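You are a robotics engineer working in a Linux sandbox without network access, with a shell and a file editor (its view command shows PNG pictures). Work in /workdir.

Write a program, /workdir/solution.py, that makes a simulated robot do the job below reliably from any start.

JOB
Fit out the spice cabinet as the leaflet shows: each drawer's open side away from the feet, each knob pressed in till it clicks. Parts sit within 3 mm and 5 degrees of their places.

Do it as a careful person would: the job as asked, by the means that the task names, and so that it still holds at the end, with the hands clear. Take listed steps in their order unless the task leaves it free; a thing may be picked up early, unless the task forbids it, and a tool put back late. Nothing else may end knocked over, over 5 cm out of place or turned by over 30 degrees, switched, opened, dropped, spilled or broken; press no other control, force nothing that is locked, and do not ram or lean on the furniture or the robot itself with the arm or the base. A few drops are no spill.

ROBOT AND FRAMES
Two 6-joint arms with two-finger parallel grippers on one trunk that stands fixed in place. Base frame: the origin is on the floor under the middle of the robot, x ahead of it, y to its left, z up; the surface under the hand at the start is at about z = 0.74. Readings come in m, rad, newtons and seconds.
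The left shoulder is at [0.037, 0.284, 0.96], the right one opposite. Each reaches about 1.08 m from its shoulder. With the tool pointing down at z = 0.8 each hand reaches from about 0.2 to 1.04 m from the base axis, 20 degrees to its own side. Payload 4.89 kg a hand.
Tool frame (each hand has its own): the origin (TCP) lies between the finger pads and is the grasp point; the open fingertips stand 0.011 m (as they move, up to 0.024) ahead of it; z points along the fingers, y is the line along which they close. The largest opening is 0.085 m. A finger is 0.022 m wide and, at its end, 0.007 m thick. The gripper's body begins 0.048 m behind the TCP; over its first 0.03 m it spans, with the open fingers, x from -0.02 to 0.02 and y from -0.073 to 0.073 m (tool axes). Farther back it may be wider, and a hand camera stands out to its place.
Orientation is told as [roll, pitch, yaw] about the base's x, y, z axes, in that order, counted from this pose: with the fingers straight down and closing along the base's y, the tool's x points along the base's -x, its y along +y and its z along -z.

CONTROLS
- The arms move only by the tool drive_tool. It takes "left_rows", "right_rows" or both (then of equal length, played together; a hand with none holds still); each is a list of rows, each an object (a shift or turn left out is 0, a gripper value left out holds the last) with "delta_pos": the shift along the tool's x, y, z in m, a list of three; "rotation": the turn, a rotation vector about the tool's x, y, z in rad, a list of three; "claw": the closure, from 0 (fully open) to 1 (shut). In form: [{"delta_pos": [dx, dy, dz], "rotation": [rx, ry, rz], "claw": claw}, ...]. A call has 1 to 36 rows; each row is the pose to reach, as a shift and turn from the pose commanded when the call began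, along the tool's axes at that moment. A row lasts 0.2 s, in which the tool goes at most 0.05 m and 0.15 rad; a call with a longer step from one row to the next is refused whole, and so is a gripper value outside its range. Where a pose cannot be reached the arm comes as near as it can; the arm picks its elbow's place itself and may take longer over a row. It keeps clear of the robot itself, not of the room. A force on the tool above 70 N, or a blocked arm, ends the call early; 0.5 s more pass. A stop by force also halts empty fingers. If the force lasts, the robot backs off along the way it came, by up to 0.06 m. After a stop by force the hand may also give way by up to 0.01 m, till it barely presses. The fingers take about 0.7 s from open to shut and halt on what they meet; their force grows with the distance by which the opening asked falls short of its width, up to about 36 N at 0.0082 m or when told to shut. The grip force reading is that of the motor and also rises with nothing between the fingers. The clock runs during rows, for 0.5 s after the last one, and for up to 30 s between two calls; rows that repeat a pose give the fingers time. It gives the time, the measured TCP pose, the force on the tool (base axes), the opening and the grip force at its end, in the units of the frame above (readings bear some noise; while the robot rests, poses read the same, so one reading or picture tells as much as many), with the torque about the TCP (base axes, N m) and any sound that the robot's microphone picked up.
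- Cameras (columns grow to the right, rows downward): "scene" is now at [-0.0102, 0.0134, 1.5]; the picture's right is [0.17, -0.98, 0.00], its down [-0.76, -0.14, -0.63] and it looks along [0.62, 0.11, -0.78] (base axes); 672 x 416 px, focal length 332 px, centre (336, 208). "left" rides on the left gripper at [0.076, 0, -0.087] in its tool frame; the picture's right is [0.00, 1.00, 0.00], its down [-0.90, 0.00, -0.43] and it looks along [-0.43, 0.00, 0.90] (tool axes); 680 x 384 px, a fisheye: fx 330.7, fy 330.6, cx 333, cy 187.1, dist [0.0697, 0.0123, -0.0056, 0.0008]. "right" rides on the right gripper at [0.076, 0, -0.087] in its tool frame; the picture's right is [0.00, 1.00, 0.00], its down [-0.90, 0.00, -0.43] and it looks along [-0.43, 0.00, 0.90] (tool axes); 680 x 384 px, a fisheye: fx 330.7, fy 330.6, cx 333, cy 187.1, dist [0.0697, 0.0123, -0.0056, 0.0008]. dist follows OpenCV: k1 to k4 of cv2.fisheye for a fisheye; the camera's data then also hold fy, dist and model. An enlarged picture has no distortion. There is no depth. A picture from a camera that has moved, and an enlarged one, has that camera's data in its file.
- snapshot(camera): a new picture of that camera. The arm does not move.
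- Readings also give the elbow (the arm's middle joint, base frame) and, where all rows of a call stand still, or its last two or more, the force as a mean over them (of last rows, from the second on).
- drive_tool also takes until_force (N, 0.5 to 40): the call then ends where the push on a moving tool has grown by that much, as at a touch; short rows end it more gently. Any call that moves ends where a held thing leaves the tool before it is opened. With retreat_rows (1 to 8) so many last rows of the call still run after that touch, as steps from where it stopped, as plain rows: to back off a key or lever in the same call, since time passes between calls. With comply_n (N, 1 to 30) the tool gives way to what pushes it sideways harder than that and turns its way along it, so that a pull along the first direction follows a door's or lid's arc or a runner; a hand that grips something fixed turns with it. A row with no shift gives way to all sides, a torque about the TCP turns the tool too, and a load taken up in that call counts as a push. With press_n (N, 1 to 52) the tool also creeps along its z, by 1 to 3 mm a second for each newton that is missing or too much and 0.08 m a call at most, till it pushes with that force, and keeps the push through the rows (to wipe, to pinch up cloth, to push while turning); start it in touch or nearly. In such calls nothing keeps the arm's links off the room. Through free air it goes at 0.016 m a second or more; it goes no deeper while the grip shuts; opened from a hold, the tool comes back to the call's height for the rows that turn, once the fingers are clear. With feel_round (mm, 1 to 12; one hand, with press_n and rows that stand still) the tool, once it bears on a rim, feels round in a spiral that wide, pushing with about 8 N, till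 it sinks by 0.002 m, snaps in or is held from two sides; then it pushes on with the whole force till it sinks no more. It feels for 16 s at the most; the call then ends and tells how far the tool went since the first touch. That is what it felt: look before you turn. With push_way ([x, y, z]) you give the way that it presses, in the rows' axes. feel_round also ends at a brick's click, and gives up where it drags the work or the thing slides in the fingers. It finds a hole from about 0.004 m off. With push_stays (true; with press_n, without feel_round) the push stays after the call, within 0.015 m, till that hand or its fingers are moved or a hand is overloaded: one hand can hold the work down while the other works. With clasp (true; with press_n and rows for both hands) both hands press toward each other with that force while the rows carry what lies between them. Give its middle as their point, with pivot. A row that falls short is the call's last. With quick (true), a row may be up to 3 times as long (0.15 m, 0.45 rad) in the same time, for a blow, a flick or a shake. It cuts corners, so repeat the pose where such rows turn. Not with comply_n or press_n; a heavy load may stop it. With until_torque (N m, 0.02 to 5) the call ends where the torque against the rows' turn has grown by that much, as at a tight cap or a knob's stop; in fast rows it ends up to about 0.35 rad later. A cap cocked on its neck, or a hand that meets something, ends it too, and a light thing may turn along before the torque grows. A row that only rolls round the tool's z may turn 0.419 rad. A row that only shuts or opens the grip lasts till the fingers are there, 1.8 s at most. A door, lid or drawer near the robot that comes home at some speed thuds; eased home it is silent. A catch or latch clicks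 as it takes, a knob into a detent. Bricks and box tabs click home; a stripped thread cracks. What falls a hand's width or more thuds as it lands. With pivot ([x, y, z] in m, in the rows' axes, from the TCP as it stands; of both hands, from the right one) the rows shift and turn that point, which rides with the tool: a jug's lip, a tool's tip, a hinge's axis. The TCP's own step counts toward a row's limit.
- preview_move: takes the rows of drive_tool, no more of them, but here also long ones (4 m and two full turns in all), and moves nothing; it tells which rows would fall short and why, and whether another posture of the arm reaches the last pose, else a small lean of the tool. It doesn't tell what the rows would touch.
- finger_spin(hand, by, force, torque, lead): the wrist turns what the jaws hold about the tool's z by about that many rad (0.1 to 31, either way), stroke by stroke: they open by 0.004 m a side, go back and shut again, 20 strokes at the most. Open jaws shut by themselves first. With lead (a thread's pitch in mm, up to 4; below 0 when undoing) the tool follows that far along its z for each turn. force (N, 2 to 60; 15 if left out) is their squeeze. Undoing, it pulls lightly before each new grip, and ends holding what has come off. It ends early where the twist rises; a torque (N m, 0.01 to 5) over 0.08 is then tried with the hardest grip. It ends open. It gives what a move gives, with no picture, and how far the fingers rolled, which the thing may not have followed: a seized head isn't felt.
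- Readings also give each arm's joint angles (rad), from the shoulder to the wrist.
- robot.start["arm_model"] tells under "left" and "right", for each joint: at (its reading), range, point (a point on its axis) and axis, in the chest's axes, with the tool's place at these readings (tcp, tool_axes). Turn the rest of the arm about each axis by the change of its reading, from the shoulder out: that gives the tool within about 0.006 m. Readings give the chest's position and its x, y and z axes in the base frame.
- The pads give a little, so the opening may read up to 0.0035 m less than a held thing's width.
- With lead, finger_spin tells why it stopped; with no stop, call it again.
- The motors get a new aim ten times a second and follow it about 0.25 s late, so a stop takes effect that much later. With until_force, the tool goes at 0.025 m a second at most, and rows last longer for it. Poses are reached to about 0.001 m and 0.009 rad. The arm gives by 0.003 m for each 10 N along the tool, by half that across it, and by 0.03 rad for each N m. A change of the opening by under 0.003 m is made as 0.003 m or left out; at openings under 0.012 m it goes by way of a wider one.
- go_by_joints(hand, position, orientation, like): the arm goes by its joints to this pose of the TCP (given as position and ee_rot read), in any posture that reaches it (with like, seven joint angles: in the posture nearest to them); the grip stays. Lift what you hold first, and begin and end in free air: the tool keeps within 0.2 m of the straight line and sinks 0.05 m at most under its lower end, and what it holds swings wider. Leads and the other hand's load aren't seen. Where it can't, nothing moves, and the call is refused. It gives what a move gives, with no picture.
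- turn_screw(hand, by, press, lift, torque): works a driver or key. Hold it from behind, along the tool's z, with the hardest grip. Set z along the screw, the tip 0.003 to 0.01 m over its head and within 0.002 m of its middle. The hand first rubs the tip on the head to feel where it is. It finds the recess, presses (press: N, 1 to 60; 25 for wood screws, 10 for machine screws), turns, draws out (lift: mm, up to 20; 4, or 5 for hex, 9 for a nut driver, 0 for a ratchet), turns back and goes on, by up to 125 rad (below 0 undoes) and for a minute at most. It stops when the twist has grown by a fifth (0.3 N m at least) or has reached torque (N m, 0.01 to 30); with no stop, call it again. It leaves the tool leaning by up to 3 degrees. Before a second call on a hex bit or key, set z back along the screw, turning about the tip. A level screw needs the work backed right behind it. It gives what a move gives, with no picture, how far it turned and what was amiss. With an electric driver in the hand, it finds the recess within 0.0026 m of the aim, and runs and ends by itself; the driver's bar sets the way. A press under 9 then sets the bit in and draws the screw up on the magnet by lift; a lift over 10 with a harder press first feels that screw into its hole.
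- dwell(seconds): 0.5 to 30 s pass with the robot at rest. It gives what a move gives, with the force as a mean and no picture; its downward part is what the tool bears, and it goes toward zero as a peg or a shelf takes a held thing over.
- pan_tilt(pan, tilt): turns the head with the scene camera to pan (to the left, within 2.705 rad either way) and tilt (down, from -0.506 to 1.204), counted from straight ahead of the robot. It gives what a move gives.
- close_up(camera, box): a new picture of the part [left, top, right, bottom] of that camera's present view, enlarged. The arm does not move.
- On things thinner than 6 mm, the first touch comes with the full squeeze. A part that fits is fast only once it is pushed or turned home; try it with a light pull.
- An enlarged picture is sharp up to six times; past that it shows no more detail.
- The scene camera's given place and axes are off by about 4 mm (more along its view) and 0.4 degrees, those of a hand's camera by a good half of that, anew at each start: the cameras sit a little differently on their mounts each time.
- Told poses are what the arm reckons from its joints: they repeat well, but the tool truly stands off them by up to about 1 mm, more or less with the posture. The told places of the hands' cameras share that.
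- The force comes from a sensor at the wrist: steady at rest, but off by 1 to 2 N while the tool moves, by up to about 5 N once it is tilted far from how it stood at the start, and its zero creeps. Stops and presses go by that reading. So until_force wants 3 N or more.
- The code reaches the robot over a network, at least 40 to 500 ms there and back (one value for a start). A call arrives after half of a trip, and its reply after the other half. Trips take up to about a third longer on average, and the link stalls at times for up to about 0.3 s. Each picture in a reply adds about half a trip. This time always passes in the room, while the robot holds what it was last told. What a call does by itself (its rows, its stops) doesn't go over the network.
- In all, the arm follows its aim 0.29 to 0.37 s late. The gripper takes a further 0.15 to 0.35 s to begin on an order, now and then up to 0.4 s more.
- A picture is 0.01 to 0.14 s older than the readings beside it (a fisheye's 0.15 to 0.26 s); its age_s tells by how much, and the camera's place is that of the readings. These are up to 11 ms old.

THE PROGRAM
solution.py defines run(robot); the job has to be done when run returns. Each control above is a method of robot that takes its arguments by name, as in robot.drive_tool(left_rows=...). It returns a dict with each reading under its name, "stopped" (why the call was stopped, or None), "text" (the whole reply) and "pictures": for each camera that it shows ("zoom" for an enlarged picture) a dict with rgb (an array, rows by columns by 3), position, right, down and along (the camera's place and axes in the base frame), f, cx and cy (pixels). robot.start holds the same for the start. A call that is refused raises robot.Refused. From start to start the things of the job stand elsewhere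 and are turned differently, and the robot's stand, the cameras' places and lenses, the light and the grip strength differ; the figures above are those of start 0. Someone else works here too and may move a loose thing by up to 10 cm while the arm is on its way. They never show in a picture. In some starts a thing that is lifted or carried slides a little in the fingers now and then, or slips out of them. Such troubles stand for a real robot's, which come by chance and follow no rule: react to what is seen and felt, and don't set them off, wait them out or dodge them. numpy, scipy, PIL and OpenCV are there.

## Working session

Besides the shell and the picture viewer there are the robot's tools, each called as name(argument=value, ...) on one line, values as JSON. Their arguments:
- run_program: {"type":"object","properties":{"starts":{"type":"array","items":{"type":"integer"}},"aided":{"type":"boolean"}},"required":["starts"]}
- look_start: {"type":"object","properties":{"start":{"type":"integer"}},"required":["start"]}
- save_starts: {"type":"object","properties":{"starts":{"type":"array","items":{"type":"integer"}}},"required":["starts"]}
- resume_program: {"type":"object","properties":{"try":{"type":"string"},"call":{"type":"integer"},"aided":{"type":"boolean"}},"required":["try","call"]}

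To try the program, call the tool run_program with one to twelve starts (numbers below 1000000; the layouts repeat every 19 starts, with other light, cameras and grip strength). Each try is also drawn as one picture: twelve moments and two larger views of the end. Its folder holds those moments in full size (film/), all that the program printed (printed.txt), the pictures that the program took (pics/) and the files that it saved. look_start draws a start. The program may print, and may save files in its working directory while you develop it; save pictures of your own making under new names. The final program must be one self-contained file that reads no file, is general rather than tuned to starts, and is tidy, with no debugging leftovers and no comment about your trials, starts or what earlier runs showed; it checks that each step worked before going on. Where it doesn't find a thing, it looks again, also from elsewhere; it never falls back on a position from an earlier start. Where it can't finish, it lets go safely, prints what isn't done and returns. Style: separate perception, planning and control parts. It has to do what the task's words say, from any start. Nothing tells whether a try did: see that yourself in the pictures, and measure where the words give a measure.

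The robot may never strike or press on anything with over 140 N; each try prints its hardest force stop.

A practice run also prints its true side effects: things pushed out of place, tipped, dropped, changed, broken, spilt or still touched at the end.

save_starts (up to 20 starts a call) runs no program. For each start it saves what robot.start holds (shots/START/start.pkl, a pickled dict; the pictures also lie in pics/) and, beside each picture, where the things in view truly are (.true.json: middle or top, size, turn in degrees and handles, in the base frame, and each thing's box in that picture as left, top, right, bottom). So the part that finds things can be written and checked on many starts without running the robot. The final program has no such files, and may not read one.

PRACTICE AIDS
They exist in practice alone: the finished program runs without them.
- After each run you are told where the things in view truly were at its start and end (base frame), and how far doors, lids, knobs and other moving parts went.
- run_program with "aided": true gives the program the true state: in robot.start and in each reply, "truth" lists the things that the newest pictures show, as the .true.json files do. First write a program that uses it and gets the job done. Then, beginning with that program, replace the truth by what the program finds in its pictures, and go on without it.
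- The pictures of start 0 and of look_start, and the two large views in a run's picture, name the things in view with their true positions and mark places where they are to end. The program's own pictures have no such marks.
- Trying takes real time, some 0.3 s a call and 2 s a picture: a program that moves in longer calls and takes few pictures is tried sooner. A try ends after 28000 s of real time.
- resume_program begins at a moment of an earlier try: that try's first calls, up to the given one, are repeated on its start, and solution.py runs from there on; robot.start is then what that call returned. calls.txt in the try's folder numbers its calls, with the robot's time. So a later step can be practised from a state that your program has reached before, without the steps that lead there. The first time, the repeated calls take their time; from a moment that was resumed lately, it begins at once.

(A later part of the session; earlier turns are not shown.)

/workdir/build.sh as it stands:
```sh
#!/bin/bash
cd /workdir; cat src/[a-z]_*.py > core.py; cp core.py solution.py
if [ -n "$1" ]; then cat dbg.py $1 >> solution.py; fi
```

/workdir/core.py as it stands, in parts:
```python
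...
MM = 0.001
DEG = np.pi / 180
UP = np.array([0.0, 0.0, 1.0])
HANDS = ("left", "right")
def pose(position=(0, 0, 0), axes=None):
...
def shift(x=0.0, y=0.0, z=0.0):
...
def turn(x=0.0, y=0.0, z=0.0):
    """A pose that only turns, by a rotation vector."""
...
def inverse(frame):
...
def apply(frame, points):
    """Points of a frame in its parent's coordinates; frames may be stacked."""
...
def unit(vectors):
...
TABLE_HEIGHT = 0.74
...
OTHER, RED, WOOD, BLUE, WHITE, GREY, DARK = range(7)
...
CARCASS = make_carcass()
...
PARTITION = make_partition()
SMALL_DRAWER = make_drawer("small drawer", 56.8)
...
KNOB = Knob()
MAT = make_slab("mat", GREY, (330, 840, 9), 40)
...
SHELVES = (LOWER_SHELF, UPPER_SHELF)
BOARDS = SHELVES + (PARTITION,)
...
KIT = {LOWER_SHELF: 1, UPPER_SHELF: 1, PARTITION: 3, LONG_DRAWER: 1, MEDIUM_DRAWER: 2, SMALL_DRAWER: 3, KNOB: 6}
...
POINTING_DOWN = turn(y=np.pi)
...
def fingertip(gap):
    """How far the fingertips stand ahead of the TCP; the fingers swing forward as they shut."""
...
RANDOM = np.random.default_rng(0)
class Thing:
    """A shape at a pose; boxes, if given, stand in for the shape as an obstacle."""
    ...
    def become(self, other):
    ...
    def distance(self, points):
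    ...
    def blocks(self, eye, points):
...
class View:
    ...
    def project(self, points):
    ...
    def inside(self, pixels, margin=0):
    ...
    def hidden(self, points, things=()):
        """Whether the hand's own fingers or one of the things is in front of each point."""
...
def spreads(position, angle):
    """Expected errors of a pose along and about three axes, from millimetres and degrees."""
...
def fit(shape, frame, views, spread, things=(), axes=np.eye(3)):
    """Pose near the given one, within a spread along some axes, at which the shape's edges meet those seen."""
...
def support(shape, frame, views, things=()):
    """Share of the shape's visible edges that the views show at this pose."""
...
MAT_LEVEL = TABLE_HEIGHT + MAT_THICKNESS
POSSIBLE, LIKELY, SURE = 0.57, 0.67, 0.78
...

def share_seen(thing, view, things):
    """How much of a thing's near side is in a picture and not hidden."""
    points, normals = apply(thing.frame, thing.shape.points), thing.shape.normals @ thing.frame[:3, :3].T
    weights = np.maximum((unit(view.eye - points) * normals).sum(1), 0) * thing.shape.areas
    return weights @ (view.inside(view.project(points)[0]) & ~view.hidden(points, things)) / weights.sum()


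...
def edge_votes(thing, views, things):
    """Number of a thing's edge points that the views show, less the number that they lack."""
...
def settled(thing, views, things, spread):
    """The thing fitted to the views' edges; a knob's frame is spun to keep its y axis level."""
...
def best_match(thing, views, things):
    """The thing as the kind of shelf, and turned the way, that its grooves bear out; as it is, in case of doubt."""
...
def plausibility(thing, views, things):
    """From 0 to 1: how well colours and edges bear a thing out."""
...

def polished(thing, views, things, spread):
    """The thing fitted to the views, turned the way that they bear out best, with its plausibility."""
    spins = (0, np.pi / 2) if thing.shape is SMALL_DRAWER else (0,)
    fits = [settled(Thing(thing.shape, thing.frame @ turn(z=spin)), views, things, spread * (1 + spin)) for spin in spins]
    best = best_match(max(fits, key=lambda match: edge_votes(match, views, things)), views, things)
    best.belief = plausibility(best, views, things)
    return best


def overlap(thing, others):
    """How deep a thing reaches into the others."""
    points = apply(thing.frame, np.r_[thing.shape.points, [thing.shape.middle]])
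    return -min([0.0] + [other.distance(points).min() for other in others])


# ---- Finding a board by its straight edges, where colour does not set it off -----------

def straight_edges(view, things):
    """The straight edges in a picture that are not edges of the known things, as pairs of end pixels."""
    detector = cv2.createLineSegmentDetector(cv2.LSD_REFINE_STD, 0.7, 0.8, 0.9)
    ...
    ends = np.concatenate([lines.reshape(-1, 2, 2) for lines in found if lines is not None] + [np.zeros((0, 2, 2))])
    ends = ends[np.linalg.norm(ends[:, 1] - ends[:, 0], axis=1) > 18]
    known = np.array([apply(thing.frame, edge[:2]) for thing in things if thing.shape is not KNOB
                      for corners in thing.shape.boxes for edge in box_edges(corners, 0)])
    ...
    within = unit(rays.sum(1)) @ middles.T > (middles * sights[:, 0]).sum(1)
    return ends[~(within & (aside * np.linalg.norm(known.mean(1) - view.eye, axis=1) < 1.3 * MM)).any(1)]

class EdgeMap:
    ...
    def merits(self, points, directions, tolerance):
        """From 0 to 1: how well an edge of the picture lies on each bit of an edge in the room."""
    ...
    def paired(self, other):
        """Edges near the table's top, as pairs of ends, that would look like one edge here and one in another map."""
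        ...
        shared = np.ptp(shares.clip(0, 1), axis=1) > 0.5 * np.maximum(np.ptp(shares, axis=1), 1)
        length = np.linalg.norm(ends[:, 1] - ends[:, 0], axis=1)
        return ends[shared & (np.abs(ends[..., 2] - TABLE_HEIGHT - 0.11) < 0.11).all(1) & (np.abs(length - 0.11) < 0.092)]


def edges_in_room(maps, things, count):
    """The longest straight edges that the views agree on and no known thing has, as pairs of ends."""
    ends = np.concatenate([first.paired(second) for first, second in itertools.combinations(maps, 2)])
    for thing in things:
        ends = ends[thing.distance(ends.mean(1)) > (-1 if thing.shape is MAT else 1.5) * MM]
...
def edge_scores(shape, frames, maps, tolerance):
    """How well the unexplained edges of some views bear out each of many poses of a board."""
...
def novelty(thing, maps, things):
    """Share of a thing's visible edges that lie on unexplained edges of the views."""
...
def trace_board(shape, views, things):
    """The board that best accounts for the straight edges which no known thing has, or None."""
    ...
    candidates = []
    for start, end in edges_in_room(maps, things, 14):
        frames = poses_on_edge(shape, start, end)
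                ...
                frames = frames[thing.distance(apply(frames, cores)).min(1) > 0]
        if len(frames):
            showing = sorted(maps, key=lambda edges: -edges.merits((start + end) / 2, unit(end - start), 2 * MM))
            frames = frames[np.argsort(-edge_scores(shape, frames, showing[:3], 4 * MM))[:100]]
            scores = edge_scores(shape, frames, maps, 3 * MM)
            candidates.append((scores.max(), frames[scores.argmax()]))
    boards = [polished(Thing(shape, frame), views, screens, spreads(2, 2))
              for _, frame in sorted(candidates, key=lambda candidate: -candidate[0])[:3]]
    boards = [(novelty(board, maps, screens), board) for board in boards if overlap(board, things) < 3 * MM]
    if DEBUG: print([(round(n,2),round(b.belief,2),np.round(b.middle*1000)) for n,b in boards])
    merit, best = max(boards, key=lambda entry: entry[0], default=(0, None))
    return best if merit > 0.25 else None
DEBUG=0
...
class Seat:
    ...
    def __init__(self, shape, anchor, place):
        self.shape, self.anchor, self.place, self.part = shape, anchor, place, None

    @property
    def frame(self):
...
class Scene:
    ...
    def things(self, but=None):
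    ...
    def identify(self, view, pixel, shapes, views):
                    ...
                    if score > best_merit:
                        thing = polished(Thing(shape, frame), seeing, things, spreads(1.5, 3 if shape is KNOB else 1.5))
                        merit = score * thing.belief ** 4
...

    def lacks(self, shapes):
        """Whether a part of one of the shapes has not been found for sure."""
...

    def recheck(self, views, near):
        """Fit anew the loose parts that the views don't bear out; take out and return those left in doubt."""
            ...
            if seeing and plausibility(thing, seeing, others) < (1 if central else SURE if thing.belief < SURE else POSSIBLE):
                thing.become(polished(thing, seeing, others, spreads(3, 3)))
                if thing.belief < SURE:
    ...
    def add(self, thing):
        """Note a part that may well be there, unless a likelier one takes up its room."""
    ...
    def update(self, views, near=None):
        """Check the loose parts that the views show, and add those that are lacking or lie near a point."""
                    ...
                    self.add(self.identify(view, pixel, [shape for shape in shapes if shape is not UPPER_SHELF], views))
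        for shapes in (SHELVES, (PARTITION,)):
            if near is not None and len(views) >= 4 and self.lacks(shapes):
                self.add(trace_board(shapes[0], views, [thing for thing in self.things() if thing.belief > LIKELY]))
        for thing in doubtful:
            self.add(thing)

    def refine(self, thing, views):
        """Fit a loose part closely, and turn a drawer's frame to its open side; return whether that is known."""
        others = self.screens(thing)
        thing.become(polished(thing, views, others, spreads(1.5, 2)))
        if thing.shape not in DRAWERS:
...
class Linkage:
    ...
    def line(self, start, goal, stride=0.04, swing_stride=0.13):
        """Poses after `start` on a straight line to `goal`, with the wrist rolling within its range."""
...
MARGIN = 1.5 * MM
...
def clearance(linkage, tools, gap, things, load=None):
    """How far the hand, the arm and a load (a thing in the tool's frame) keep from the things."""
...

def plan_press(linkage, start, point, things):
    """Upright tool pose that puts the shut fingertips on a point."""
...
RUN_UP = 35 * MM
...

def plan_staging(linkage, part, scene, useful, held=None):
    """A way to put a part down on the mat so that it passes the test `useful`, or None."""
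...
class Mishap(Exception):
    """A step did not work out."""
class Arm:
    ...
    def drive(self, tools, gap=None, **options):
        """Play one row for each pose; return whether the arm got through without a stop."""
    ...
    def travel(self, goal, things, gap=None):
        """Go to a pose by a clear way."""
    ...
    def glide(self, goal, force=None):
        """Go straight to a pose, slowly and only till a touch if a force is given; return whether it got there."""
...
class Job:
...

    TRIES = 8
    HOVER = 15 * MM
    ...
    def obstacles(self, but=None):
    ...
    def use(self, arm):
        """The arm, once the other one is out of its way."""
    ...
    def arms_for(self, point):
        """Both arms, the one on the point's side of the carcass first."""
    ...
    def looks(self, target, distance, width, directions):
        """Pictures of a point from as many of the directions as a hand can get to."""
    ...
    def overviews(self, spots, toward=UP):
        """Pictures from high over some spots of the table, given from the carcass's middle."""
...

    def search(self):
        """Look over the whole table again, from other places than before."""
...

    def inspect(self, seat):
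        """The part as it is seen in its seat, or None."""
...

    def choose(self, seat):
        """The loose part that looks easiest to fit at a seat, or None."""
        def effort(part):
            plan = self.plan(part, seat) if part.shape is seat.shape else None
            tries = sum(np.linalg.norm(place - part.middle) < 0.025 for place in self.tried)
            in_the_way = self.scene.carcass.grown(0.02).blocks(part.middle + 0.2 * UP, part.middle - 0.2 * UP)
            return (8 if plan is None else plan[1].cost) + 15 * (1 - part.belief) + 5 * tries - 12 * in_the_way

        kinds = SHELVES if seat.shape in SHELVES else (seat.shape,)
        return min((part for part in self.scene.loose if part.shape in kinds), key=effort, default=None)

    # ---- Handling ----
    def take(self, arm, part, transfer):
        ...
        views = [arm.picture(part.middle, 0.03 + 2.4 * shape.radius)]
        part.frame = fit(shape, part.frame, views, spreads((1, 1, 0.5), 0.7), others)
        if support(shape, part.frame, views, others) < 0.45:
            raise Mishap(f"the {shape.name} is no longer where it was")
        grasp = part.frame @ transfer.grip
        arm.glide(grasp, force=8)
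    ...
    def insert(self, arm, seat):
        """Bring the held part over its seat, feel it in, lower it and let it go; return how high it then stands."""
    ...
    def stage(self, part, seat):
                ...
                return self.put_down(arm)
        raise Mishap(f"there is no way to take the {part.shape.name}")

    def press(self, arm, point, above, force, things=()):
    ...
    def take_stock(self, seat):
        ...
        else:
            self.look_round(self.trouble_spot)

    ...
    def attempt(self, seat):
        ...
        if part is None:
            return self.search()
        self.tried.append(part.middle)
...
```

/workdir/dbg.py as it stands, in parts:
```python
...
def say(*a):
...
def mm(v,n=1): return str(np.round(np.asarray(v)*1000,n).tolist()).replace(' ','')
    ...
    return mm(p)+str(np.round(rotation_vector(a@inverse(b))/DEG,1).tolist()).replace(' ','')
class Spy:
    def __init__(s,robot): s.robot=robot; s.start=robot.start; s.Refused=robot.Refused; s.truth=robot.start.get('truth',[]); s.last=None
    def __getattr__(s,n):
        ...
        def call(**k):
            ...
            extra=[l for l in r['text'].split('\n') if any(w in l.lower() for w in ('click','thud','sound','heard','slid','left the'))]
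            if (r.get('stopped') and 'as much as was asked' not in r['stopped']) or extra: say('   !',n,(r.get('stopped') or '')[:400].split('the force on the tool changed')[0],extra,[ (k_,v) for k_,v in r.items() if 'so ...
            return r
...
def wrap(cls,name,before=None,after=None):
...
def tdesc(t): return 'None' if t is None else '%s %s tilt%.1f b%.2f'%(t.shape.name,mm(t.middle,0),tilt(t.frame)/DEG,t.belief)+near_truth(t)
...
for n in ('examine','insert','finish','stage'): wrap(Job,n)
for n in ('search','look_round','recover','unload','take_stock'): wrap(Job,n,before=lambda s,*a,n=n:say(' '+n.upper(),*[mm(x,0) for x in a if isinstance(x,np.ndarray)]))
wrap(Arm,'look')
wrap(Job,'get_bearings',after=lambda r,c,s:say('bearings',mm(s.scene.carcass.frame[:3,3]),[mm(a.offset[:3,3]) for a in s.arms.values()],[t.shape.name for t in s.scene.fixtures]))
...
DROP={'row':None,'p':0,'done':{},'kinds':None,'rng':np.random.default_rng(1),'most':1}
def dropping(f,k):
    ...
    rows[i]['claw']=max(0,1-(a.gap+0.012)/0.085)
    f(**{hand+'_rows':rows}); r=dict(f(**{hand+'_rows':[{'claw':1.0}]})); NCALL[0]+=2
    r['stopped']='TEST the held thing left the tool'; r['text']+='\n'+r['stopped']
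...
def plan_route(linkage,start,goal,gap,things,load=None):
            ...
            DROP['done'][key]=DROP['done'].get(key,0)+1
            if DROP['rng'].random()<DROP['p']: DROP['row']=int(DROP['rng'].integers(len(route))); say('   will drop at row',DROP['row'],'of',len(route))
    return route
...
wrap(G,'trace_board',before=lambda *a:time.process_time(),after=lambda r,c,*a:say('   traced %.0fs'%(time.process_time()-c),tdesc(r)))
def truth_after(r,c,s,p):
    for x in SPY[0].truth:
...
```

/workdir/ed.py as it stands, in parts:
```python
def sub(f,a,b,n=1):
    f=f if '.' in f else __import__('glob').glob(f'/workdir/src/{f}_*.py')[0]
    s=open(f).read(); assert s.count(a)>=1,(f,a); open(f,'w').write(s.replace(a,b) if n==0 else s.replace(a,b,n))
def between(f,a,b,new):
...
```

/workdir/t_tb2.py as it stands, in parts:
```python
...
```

View /workdir/tmp/v.png

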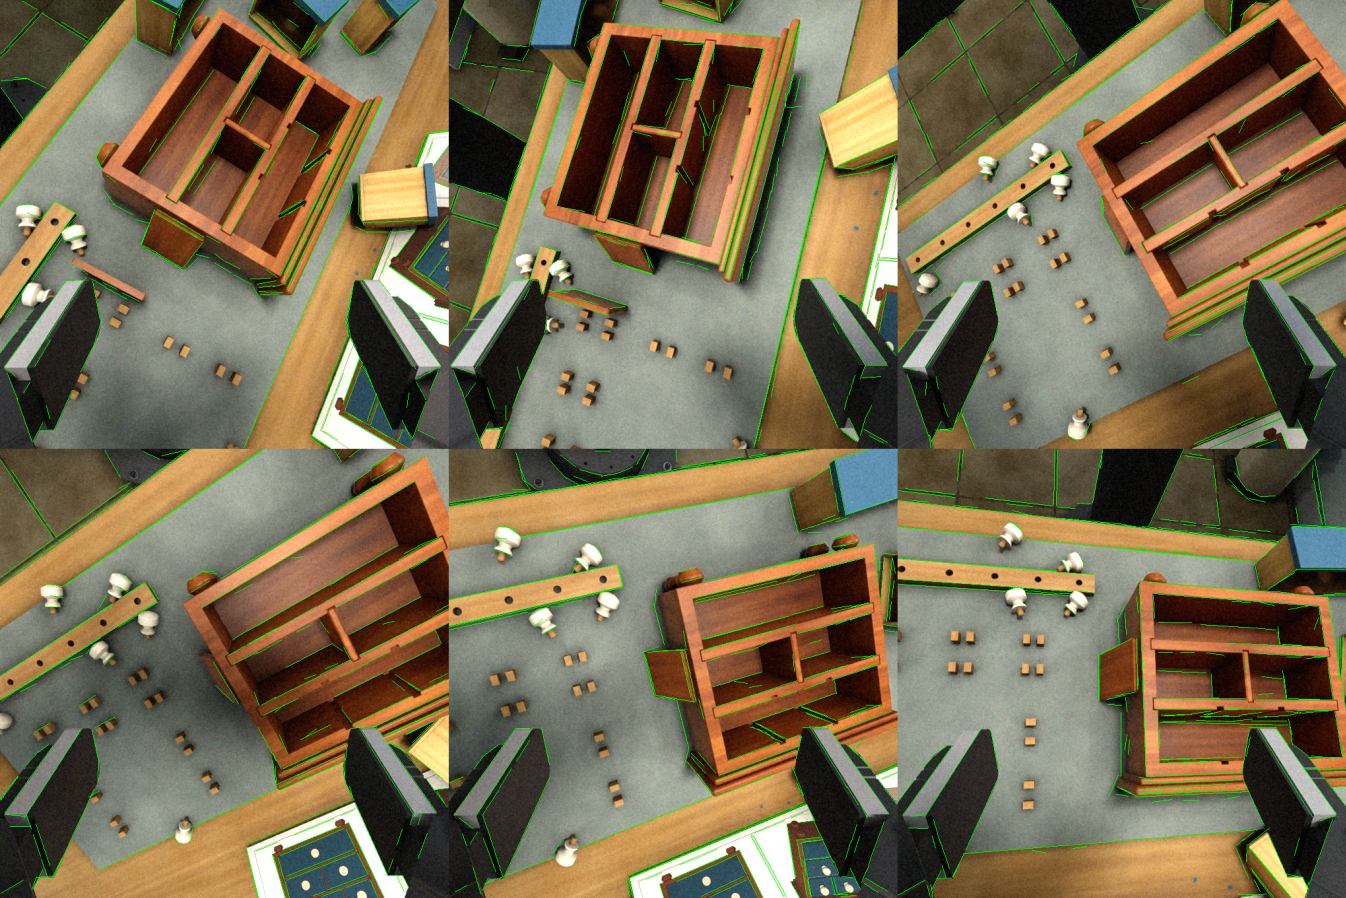

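```bash
cd /workdir && export OMP_NUM_THREADS=1 && cat > tmp/e3.py <<'EOF'
import sys; sys.path.insert(0,'/workdir')
from ed import *
sub('d','"""The straight edges in a picture that are not edges of the known things, as pairs of end pixels."""','"""The straight edges of red things in a picture that no known thing has, as pairs of end pixels."""')
sub('d','''    ends = ends[np.linalg.norm(ends[:, 1] - ends[:, 0], axis=1) > 18]
''','''    column, row = ends.mean(1).clip(0, view.size - 1).astype(int).T
    reddish = cv2.blur((view.labels == RED).astype(np.float32), (9, 9))[row, column] > 0.15
    ends = ends[reddish & (np.linalg.norm(ends[:, 1] - ends[:, 0], axis=1) > 18)]
''')
sub('d','axis=1) < 1.3 * MM)).any(1)]','axis=1) < 1.8 * MM)).any(1)]')
sub('d','''        length = np.linalg.norm(ends[:, 1] - ends[:, 0], axis=1)
        return ends[shared & (np.abs(ends[..., 2] - TABLE_HEIGHT - 0.11) < 0.11).all(1) & (np.abs(length - 0.11) < 0.092)]
''','''        return ends[shared & (np.abs(ends[..., 2] - TABLE_HEIGHT - 0.11) < 0.11).all(1)]
''')
sub('d','''def edges_in_room(maps, things, count):
    """The longest straight edges that the views agree on and no known thing has, as pairs of ends."""
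    ends = np.concatenate([first.paired(second) for first, second in itertools.combinations(maps, 2)])
''','''def edges_in_room(maps, things, longest, count):
    """The straight edges, up to a length, that the views best agree on and no known thing has, as pairs of ends."""
    ends = np.concatenate([first.paired(second) for first, second in itertools.combinations(maps, 2)])
    lengths = np.linalg.norm(ends[:, 1] - ends[:, 0], axis=1)
    ends = ends[(lengths > 0.018) & (lengths < longest + 4 * MM)]
''')
sub('d','edges_in_room(maps, things, 14)','edges_in_room(maps, things, np.ptp(shape.corners), 30)')
sub('d','''        if len(frames):
            showing = sorted(maps, key=lambda edges: -edges.merits((start + end) / 2, unit(end - start), 2 * MM))
            frames = frames[np.argsort(-edge_scores(shape, frames, showing[:3], 4 * MM))[:100]]
            scores = edge_scores(shape, frames, maps, 3 * MM)
''','''        showing = sorted(maps, key=lambda edges: -edges.merits((start + end) / 2, unit(end - start), 2 * MM))
        frames = frames[np.argsort(-edge_scores(shape, frames, showing[:3], 4 * MM))[:100]]
        frames = np.array([frame for frame in frames if is_at_rest(Thing(shape, frame), things, 6 * MM)])
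        if len(frames):
            scores = edge_scores(shape, frames, maps, 3 * MM)
''')
sub('d','''    boards = [(novelty(board, maps, screens), board) for board in boards if overlap(board, things) < 3 * MM]''',
'''    boards = [(novelty(board, maps, screens) * board.belief, board) for board in boards
              if board.belief > LIKELY and overlap(board, things) < 3 * MM and is_at_rest(board, things, 4 * MM)]''')
sub('d','return best if merit > 0.25 else None','return best if merit > 0.3 else None')
sub('d','''# ---- Finding a board by its''','''def is_at_rest(thing, others, slack):
    """Whether a board comes near enough to the others, on all sides of its middle, to be borne by them."""
    points = apply(thing.frame, np.r_[thing.shape.corners, thing.shape.edges[::2, :3]])
    gaps = np.min([points[:, 2] - TABLE_HEIGHT] + [other.distance(points) for other in others
                                                   if other.distance(thing.middle) < thing.shape.radius + slack], axis=0)
    bearings = np.arange(8) * np.pi / 4
    reach = (points[gaps < slack] - thing.middle)[:, :2] @ np.array([np.cos(bearings), np.sin(bearings)])
    return (reach > -slack).any(0).all()


# ---- Finding a board by its''')
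EOF
python tmp/e3.py && ./build.sh && timeout 500 python t_tb2.py abc 2>&1 | sed 's/np.float64//g;s/array//g'
```

```text
a [697.0,37.0,780.0]
[]
   4 -> None 4s
[]
   4 -> None 4s
[((0.55), (0.85), ([699.,  36., 781.])), ((0.55), (0.85), ([699.,  36., 781.])), ((0.5), (0.83), ([699.,  36., 780.]))]
   4 -> ('[2.0,-1.0,1.0]', (0.85), 90) 4s
[((0.35), (0.77), ([699.,  36., 779.]))]
   8 -> ('[2.0,-1.0,-1.0]', (0.77), 89) 5s
[((0.41), (0.79), ([699.,  36., 779.])), ((0.4), (0.79), ([699.,  36., 780.])), ((0.42), (0.8), ([699.,  36., 779.]))]
   12 -> ('[2.0,-1.0,-1.0]', (0.8), 90) 5s
b [567.0,-120.0,782.0]
[]
   4 -> None 5s
[((0.45), (0.84), ([ 567., -120.,  784.])), ((0.45), (0.83), ([ 567., -120.,  784.]))]
   4 -> ('[0.0,0.0,2.0]', (0.83), 161) 4s
[((0.46), (0.87), ([ 567., -119.,  785.])), ((0.46), (0.88), ([ 567., -119.,  785.]))]
   4 -> ('[0.0,1.0,3.0]', (0.88), 20) 5s
[((0.42), (0.85), ([ 568., -120.,  783.])), ((0.41), (0.83), ([ 568., -120.,  783.])), ((0.41), (0.84), ([ 568., -120.,  783.]))]
   8 -> ('[1.0,0.0,1.0]', (0.85), 160) 6s
[((0.42), (0.84), ([ 567., -120.,  784.])), ((0.42), (0.84), ([ 567., -120.,  784.])), ((0.42), (0.84), ([ 567., -120.,  784.]))]
   12 -> ('[0.0,0.0,2.0]', (0.84), 160) 7s
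c [579.0,-118.0,789.0]
[((0.4), (0.74), ([ 579., -118.,  790.])), ((0.37), (0.73), ([ 579., -118.,  790.])), ((0.4), (0.74), ([ 579., -118.,  790.]))]
   4 -> ('[0.0,0.0,1.0]', (0.74), 124) 5s
[((0.6), (0.89), ([ 580., -118.,  790.])), ((0.6), (0.89), ([ 580., -118.,  790.])), ((0.61), (0.89), ([ 580., -118.,  790.]))]
   4 -> ('[1.0,0.0,1.0]', (0.89), 123) 5s
[((0.52), (0.8), ([ 580., -118.,  790.])), ((0.52), (0.8), ([ 580., -118.,  790.])), ((0.46), (0.81), ([ 579., -118.,  792.]))]
   4 -> ('[1.0,-0.0,1.0]', (0.8), 123) 5s
[((0.51), (0.83), ([ 580., -118.,  790.])), ((0.5), (0.82), ([ 580., -118.,  790.])), ((0.5), (0.82), ([ 580., -118.,  790.]))]
   8 -> ('[1.0,0.0,1.0]', (0.83), 123) 5s
[((0.52), (0.81), ([ 580., -118.,  790.])), ((0.51), (0.81), ([ 580., -118.,  790.])), ((0.5), (0.81), ([ 580., -118.,  790.]))]
   12 -> ('[1.0,0.0,1.0]', (0.81), 123) 6s
```

```bash
cd /workdir && export OMP_NUM_THREADS=1 && cat > tmp/e4.py <<'EOF'
import sys; sys.path.insert(0,'/workdir')
from ed import *
# belief with physics
between('d','def polished(thing','def overlap(thing','')
sub('d','''# ---- Finding a board by its''','''def polished(thing, views, things, spread):
    """The thing fitted to the views and turned the way they bear out best; it is believed less if it can't lie so."""
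    screens = [other for other in things if other.shape is not MAT]
    spins = (0, np.pi / 2) if thing.shape is SMALL_DRAWER else (0,)
    fits = [settled(Thing(thing.shape, thing.frame @ turn(z=spin)), views, screens, spread * (1 + spin)) for spin in spins]
    best = best_match(max(fits, key=lambda match: edge_votes(match, views, screens)), views, screens)
    best.belief = plausibility(best, views, screens)
    if overlap(best, [other for other in things if other.shape is CARCASS]) > 2.5 * MM:
        best.belief *= 0.8
    if best.shape in BOARDS and not is_at_rest(best, things, 5 * MM):
        best.belief *= 0.85
    return best


# ---- Finding a board by its''')
sub('d','boards = [polished(Thing(shape, frame), views, screens, spreads(2, 2))','boards = [polished(Thing(shape, frame), views, things, spreads(2, 2))')
sub('d',"    if DEBUG: print([(round(n,2),round(b.belief,2),np.round(b.middle*1000)) for n,b in boards])\n","")
sub('d',"DEBUG=0\n","")
sub('d','thing = polished(Thing(shape, frame), seeing, things, spreads(1.5, 3 if shape is KNOB else 1.5))','thing = polished(Thing(shape, frame), seeing, self.things(), spreads(1.5, 3 if shape is KNOB else 1.5))')
sub('d','thing.become(polished(thing, seeing, others, spreads(3, 3)))','thing.become(polished(thing, seeing, self.things(thing), spreads(3, 3)))')
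sub('d','thing.become(polished(thing, views, others, spreads(1.5, 2)))','thing.become(polished(thing, views, self.things(thing), spreads(1.5, 2)))')
between('d','    def lacks(self','    def recheck(','''    def lacks(self, shapes, belief=LIKELY):
        """Whether a part of one of the shapes has not been found with that much belief."""
        found = sum(thing.shape in shapes for thing in self.fitted + [part for part in self.loose if part.belief > belief])
        return found < sum(KIT[shape] for shape in shapes)

''')
between('d','        for shapes in (SHELVES, (PARTITION,)):\n            if near','        for thing in doubtful:','''        for shapes in (SHELVES, (PARTITION,)):
            if near is not None and len(views) >= 4 and self.lacks(shapes, SURE):
                unsure = [thing for thing in self.loose if thing.shape in BOARDS and thing.belief < SURE]
                self.add(trace_board(shapes[0], views, [thing for thing in self.things() if thing not in unsure]))
''')
sub('d','''def share_seen(thing, view, things):
    """How much of a thing's near side is in a picture and not hidden."""
    points, normals = apply(thing.frame, thing.shape.points), thing.shape.normals @ thing.frame[:3, :3].T
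    weights = np.maximum((unit(view.eye - points) * normals).sum(1), 0) * thing.shape.areas
    return weights @ (view.inside(view.project(points)[0]) & ~view.hidden(points, things)) / weights.sum()
''','''def near_side(thing, eye):
    """Points on a thing's surface, and the share that each has in what the eye sees of the thing."""
    points, normals = apply(thing.frame, thing.shape.points), thing.shape.normals @ thing.frame[:3, :3].T
    weights = np.maximum((unit(eye - points) * normals).sum(1), 0) * thing.shape.areas
    return points, weights / weights.sum()


def share_seen(thing, view, things):
    """How much of a thing's near side is in a picture and not hidden."""
    points, weights = near_side(thing, view.eye)
    return weights @ (view.inside(view.project(points)[0]) & ~view.hidden(points, things))
''')
sub('f','''def plan_press(''','''def viewing_sides(part, lean, things):
    """Two directions from which a part is little hidden; they lie across the part, if that can be."""
    across = unit(part.frame[:3, 0 if abs(part.frame[2, 0]) < 0.7 else 1] * [1, 1, 0])
    options = []
    for bearing, steep in itertools.product(np.arange(8) * np.pi / 4, (False, True)):
        toward = unit(UP + (0.25 if steep else lean) * apply(turn(z=bearing), across))
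        eye = part.middle + 0.25 * toward
        points, weights = near_side(part, eye)
        clear = ~np.any([thing.blocks(eye, points + 3 * MM * toward) for thing in things], axis=0)
        options.append((min(weights @ clear, 0.75) + 0.15 * abs(np.cos(bearing)) - 0.15 * steep, toward))
    (_, first), (_, second) = max(itertools.combinations(options, 2), key=lambda pair: (
        pair[0][0] + pair[1][0] + 0.6 * min(np.linalg.norm(pair[0][1] - pair[1][1]), 0.7)))
    return first, second


def plan_press(''')
sub('f','''def plan_staging(''','''def plan_drag(linkage, part, scene):
    """Two poses between which the shut fingertips, laid on a part, draw it toward more room; or None."""
    points, weights = near_side(part, part.middle + UP)
    others, best, best_room = scene.screens(part), None, -np.inf
    for point in points[RANDOM.choice(len(points), 200, p=weights)]:
        start = (pose(point) @ turn(*RANDOM.uniform(-0.3, 0.3, 2)) @ turn(z=RANDOM.uniform(-np.pi, np.pi))
                 @ POINTING_DOWN @ shift(z=-fingertip(0)))
        step = apply(turn(z=RANDOM.uniform(-np.pi, np.pi)), (0.04, 0, 0))
        way = np.array([start @ shift(z=-RUN_UP), start, pose(step / 2) @ start, pose(step) @ start])
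        room = np.min([other.distance(points + step) for other in others], axis=0).clip(max=0.05)
        room = room.mean() + room.min() - max(0, scene.carcass.frame[0, 3] - 0.1 - (part.middle + step)[0])
        if room > best_room and clearance(linkage, way, 0, scene.things(part)).min() > MARGIN:
            best, best_room = (start, way[-1]), room
    return best


def plan_staging(''')
between('h','    def search(self)','    def inspect(self','''    def search(self, shapes):
        """Look over the whole table again for a part, from other places than before."""
        lean = unit(np.r_[RANDOM.uniform(-0.3, 0.3, 2), 1])
        spots = np.array([(-0.15, 0.36), (0.17, 0.36), (0.17, 0.08), (-0.2, 0.08),
                          (-0.2, -0.08), (0.17, -0.08), (0.17, -0.36), (-0.15, -0.36)])
        self.scene.update(self.overviews(spots + RANDOM.uniform(-0.04, 0.04, 2), lean))
        if self.scene.lacks(shapes):
            self.look_round(self.scene.carcass.middle + (0, RANDOM.uniform(-0.15, 0.15), 0), shapes)

    def look_round(self, point, shapes):
        """Look from ever more sides for a part that has gone from a point, or has fallen there."""
        point, first, views = np.r_[point[:2], MAT_LEVEL + 0.03], RANDOM.uniform(0, 1), []
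        for lean, offset in ((0.3, 0), (0.55, 0.5), (0.15, 0.25)):
            bearings = (first + offset + np.arange(4)) * np.pi / 2
            views += self.looks(point, 0.36, 0.44, [apply(turn(z=bearing) @ turn(y=lean), UP) for bearing in bearings])
            self.scene.update(views, point)
            if not self.scene.lacks(shapes):
                break

    def examine(self, part):
        """Look at a loose part from two sides or more; return what is truly there, or None."""
        size, place, views, thing = part.shape.radius, part.middle, [], None
        for sides in [viewing_sides(part, lean, self.scene.screens(part)) for lean in (0.5, 0.85)]:
            views += self.looks(place, 0.17 + size, 0.12 + 2 * size, sides)
            self.scene.update(views, place)
            found = [thing for thing in self.scene.loose if thing.shape.colour == part.shape.colour
                     and np.linalg.norm(thing.middle - place) < 0.5 * size + 5 * MM]
            thing = min(found, key=lambda thing: np.linalg.norm(thing.middle - place), default=None)
            if thing is not None and views and self.scene.refine(thing, views) and thing.belief > LIKELY:
                break
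        return thing if views else None

''')
sub('h','''            tries = sum(np.linalg.norm(place - part.middle) < 0.025 for place in self.tried)
''','')
sub('h','+ 5 * tries -','+ 5 * self.tries_at(part) -')
sub('h','''        kinds = SHELVES if seat.shape in SHELVES else (seat.shape,)
        return min((part for part in self.scene.loose if part.shape in kinds), key=effort, default=None)
''','''        return min((part for part in self.scene.loose if part.shape in seat.kinds), key=effort, default=None)
''')
sub('h','''    def choose(self, seat):''','''    def tries_at(self, part):
        """How often a part has been tried where it lies."""
        return sum(np.linalg.norm(place - part.middle) < 0.02 for place in self.tried)

    def choose(self, seat):''')
sub('d','''        self.shape, self.anchor, self.place, self.part = shape, anchor, place, None
''','''        self.shape, self.anchor, self.place, self.part = shape, anchor, place, None
        self.kinds = SHELVES if shape in SHELVES else (shape,)
''')
sub('h','self.look_round(self.trouble_spot)','self.look_round(self.trouble_spot, seat.kinds)')
sub('h','return self.search()','return self.search(seat.kinds)')
sub('h','''        raise Mishap(f"there is no way to take the {part.shape.name}")
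''','''        self.drag(part, seat)

    def drag(self, part, seat):
        """Draw a part that can't be taken toward more room, with the fingertips laid on it."""
        for arm in self.arms_for(part.middle):
            way = plan_drag(arm.linkage, part, self.scene)
            if way is not None:
                self.use(arm).travel(way[0] @ shift(z=-RUN_UP), self.obstacles(), gap=0)
                arm.glide(way[0] @ shift(z=5 * MM), force=4)
                arm.drive(arm.linkage.line(arm.tool, way[1] @ inverse(way[0]) @ arm.tool, 4 * MM), press_n=5)
                arm.glide(arm.tool @ shift(z=-2 * RUN_UP))
                return self.look_round(part.middle, seat.kinds)
        raise Mishap(f"there is no way to take the {part.shape.name}")
''')
sub('h','''            plan = self.plan(part, seat)
            if plan is None:
''','''            if self.tries_at(part) % 4 == 0 < self.tries_at(part):
                return self.drag(part, seat)
            plan = self.plan(part, seat)
            if plan is None:
''')
sub('h','''        part.frame = fit(shape, part.frame, views, spreads((1, 1, 0.5), 0.7), others)
        if support(shape, part.frame, views, others) < 0.45:
            raise Mishap(f"the {shape.name} is no longer where it was")
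''','''        if share_seen(part, views[0], others) > 0.25:
            part.frame = fit(shape, part.frame, views, spreads((1, 1, 0.5), 0.7), others)
            if support(shape, part.frame, views, others) < 0.4:
                raise Mishap(f"the {shape.name} is no longer where it was")
''')
sub('h','TRIES = 8','TRIES = 12')
sub('dbg.py','def truth_after(r,c,s,p):','def truth_after(r,c,s,p,shapes):')
sub('dbg.py',"'recover','unload','take_stock'):","'unload'):")
sub('dbg.py',"wrap(Arm,'look')","wrap(Arm,'look'); wrap(Job,'drag',before=lambda s,p,seat:say(' DRAG',tdesc(p)))")
# drop harness: open until really gone, choose late rows
sub('dbg.py',"DROP['row']=int(DROP['rng'].integers(len(route)));","DROP['row']=int(DROP['rng'].integers(int(DROP.get('late',0)*len(route)),len(route)));")
sub('dbg.py',"f(**{hand+'_rows':rows}); r=dict","rows+=[{k_:v for k_,v in rows[-1].items() if k_!='claw'}]*2; f(**{hand+'_rows':rows}); r=dict")
EOF
python tmp/e4.py && ./build.sh && cat t_sv.py && timeout 550 python t_sv.py 016_start4 016_start7 017_start10 2>&1 | cut -c1-250 | tail -30
```

```text
from lg import *
import json,glob,core
def truth(start):
    T=[]
    for f in glob.glob(f'shots/{start}/pics/*.true.json'):
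        for x in json.load(open(f))['things']:
            if not any(y['name']==x['name'] and np.allclose(y['centre'],x['centre'],atol=0.003) for y in T): T.append(x)
    return T
for run in sys.argv[1:]:
    L=log(run); e=L[0]; V=[view_of(d) for d in e['views']]; S=scene_of(e['scene']); t0=time.process_time()
    old=things_of(L[1]['things']); S.update(V)
    T=[x for x in truth(int(run.split('start')[1])%19) if any(w in x['name'] for w in ('shelf','partition','drawer','knob'))]
    out=[]
    for t in S.loose:
        x=min(T,key=lambda x:np.linalg.norm(x['centre']-t.middle)); d=np.linalg.norm(x['centre']-t.middle)
        bad=d>0.004 or x['name'][:3]!=t.shape.name[:3] and t.shape is not KNOB or abs((tilt(t.frame)/DEG-x['tilt']+90)%180-90)>12
        out.append('%s%.2f%s'%(t.shape.name[0],t.belief,'(!%s %.0f t%.0f/%.0f)'%(x['name'][:3],d*1000,tilt(t.frame)/DEG,x['tilt']) if bad else ''))
    print(run,'%.0fs'%(time.process_time()-t0),len(old),len(S.loose),' '.join(out),flush=True)
016_start4 52s 15 17 l0.96 m0.87 m0.83 s0.82 s0.79 s0.81 p0.69(!par 5 t0/0) o0.86 p0.73 o0.86(!thr 3 t2/0) p0.70 k0.65 k0.70 k0.73(!peg 96 t74/93) k0.74 k0.68 k0.84
016_start7 54s 17 17 l0.93(!lon 5 t6/0) m0.76 m0.87 s0.79 s0.84(!sma 17 t0/0) s0.84 p0.70 o0.85 p0.70(!par 6 t1/0) o0.85(!thr 3 t2/0) p0.71 k0.66 k0.66 k0.72 k0.86 k0.65 k0.87(!par 115 t98/0)
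017_start10 44s 18 17 l0.99 m0.84 m0.95 s0.86 s0.87 s0.79 o0.91 p0.60 p0.71 o0.91(!thr 3 t1/0) p0.64 k0.83(!peg 1 t13/0) k0.64 k0.83(!peg 138 t81/0) k0.81(!peg 7 t90/93) k0.92(!peg 8 t91/93) k0.64(!peg 9 t18/93)
```

```bash
cd /workdir && python - <<'EOF'
from ed import *
sub('dbg.py',"extra,[ (k_,v) for k_,v in r.items() if 'sound' in k_ or 'heard' in k_])","[x for x in extra if not x.startswith('stopped')],'t%.1f after lift-off'%(r['time_s']-GRIPT[0]),[mm(r[h+'_position'],0) for h in HANDS if h+'_rows' in k])")
sub('dbg.py',"class Spy:","GRIPT=[0]\nclass Spy:")
sub('dbg.py',"wrap(Arm,'look')","wrap(Arm,'set_gap',after=lambda r,c,a,g:GRIPT.__setitem__(0,a.reply['time_s']))\nwrap(Job,'calibrate',after=lambda r,c,s,a,rough:say('calibrated',a.hand,mm(r[:3,3]),mm(a.mount.error[:3]),np.round(a.mount.error[3:]/DEG,2)))\nwrap(Arm,'look')")
EOF
cat x0.py; ./build.sh x0.py
```

```text
(no output)
```

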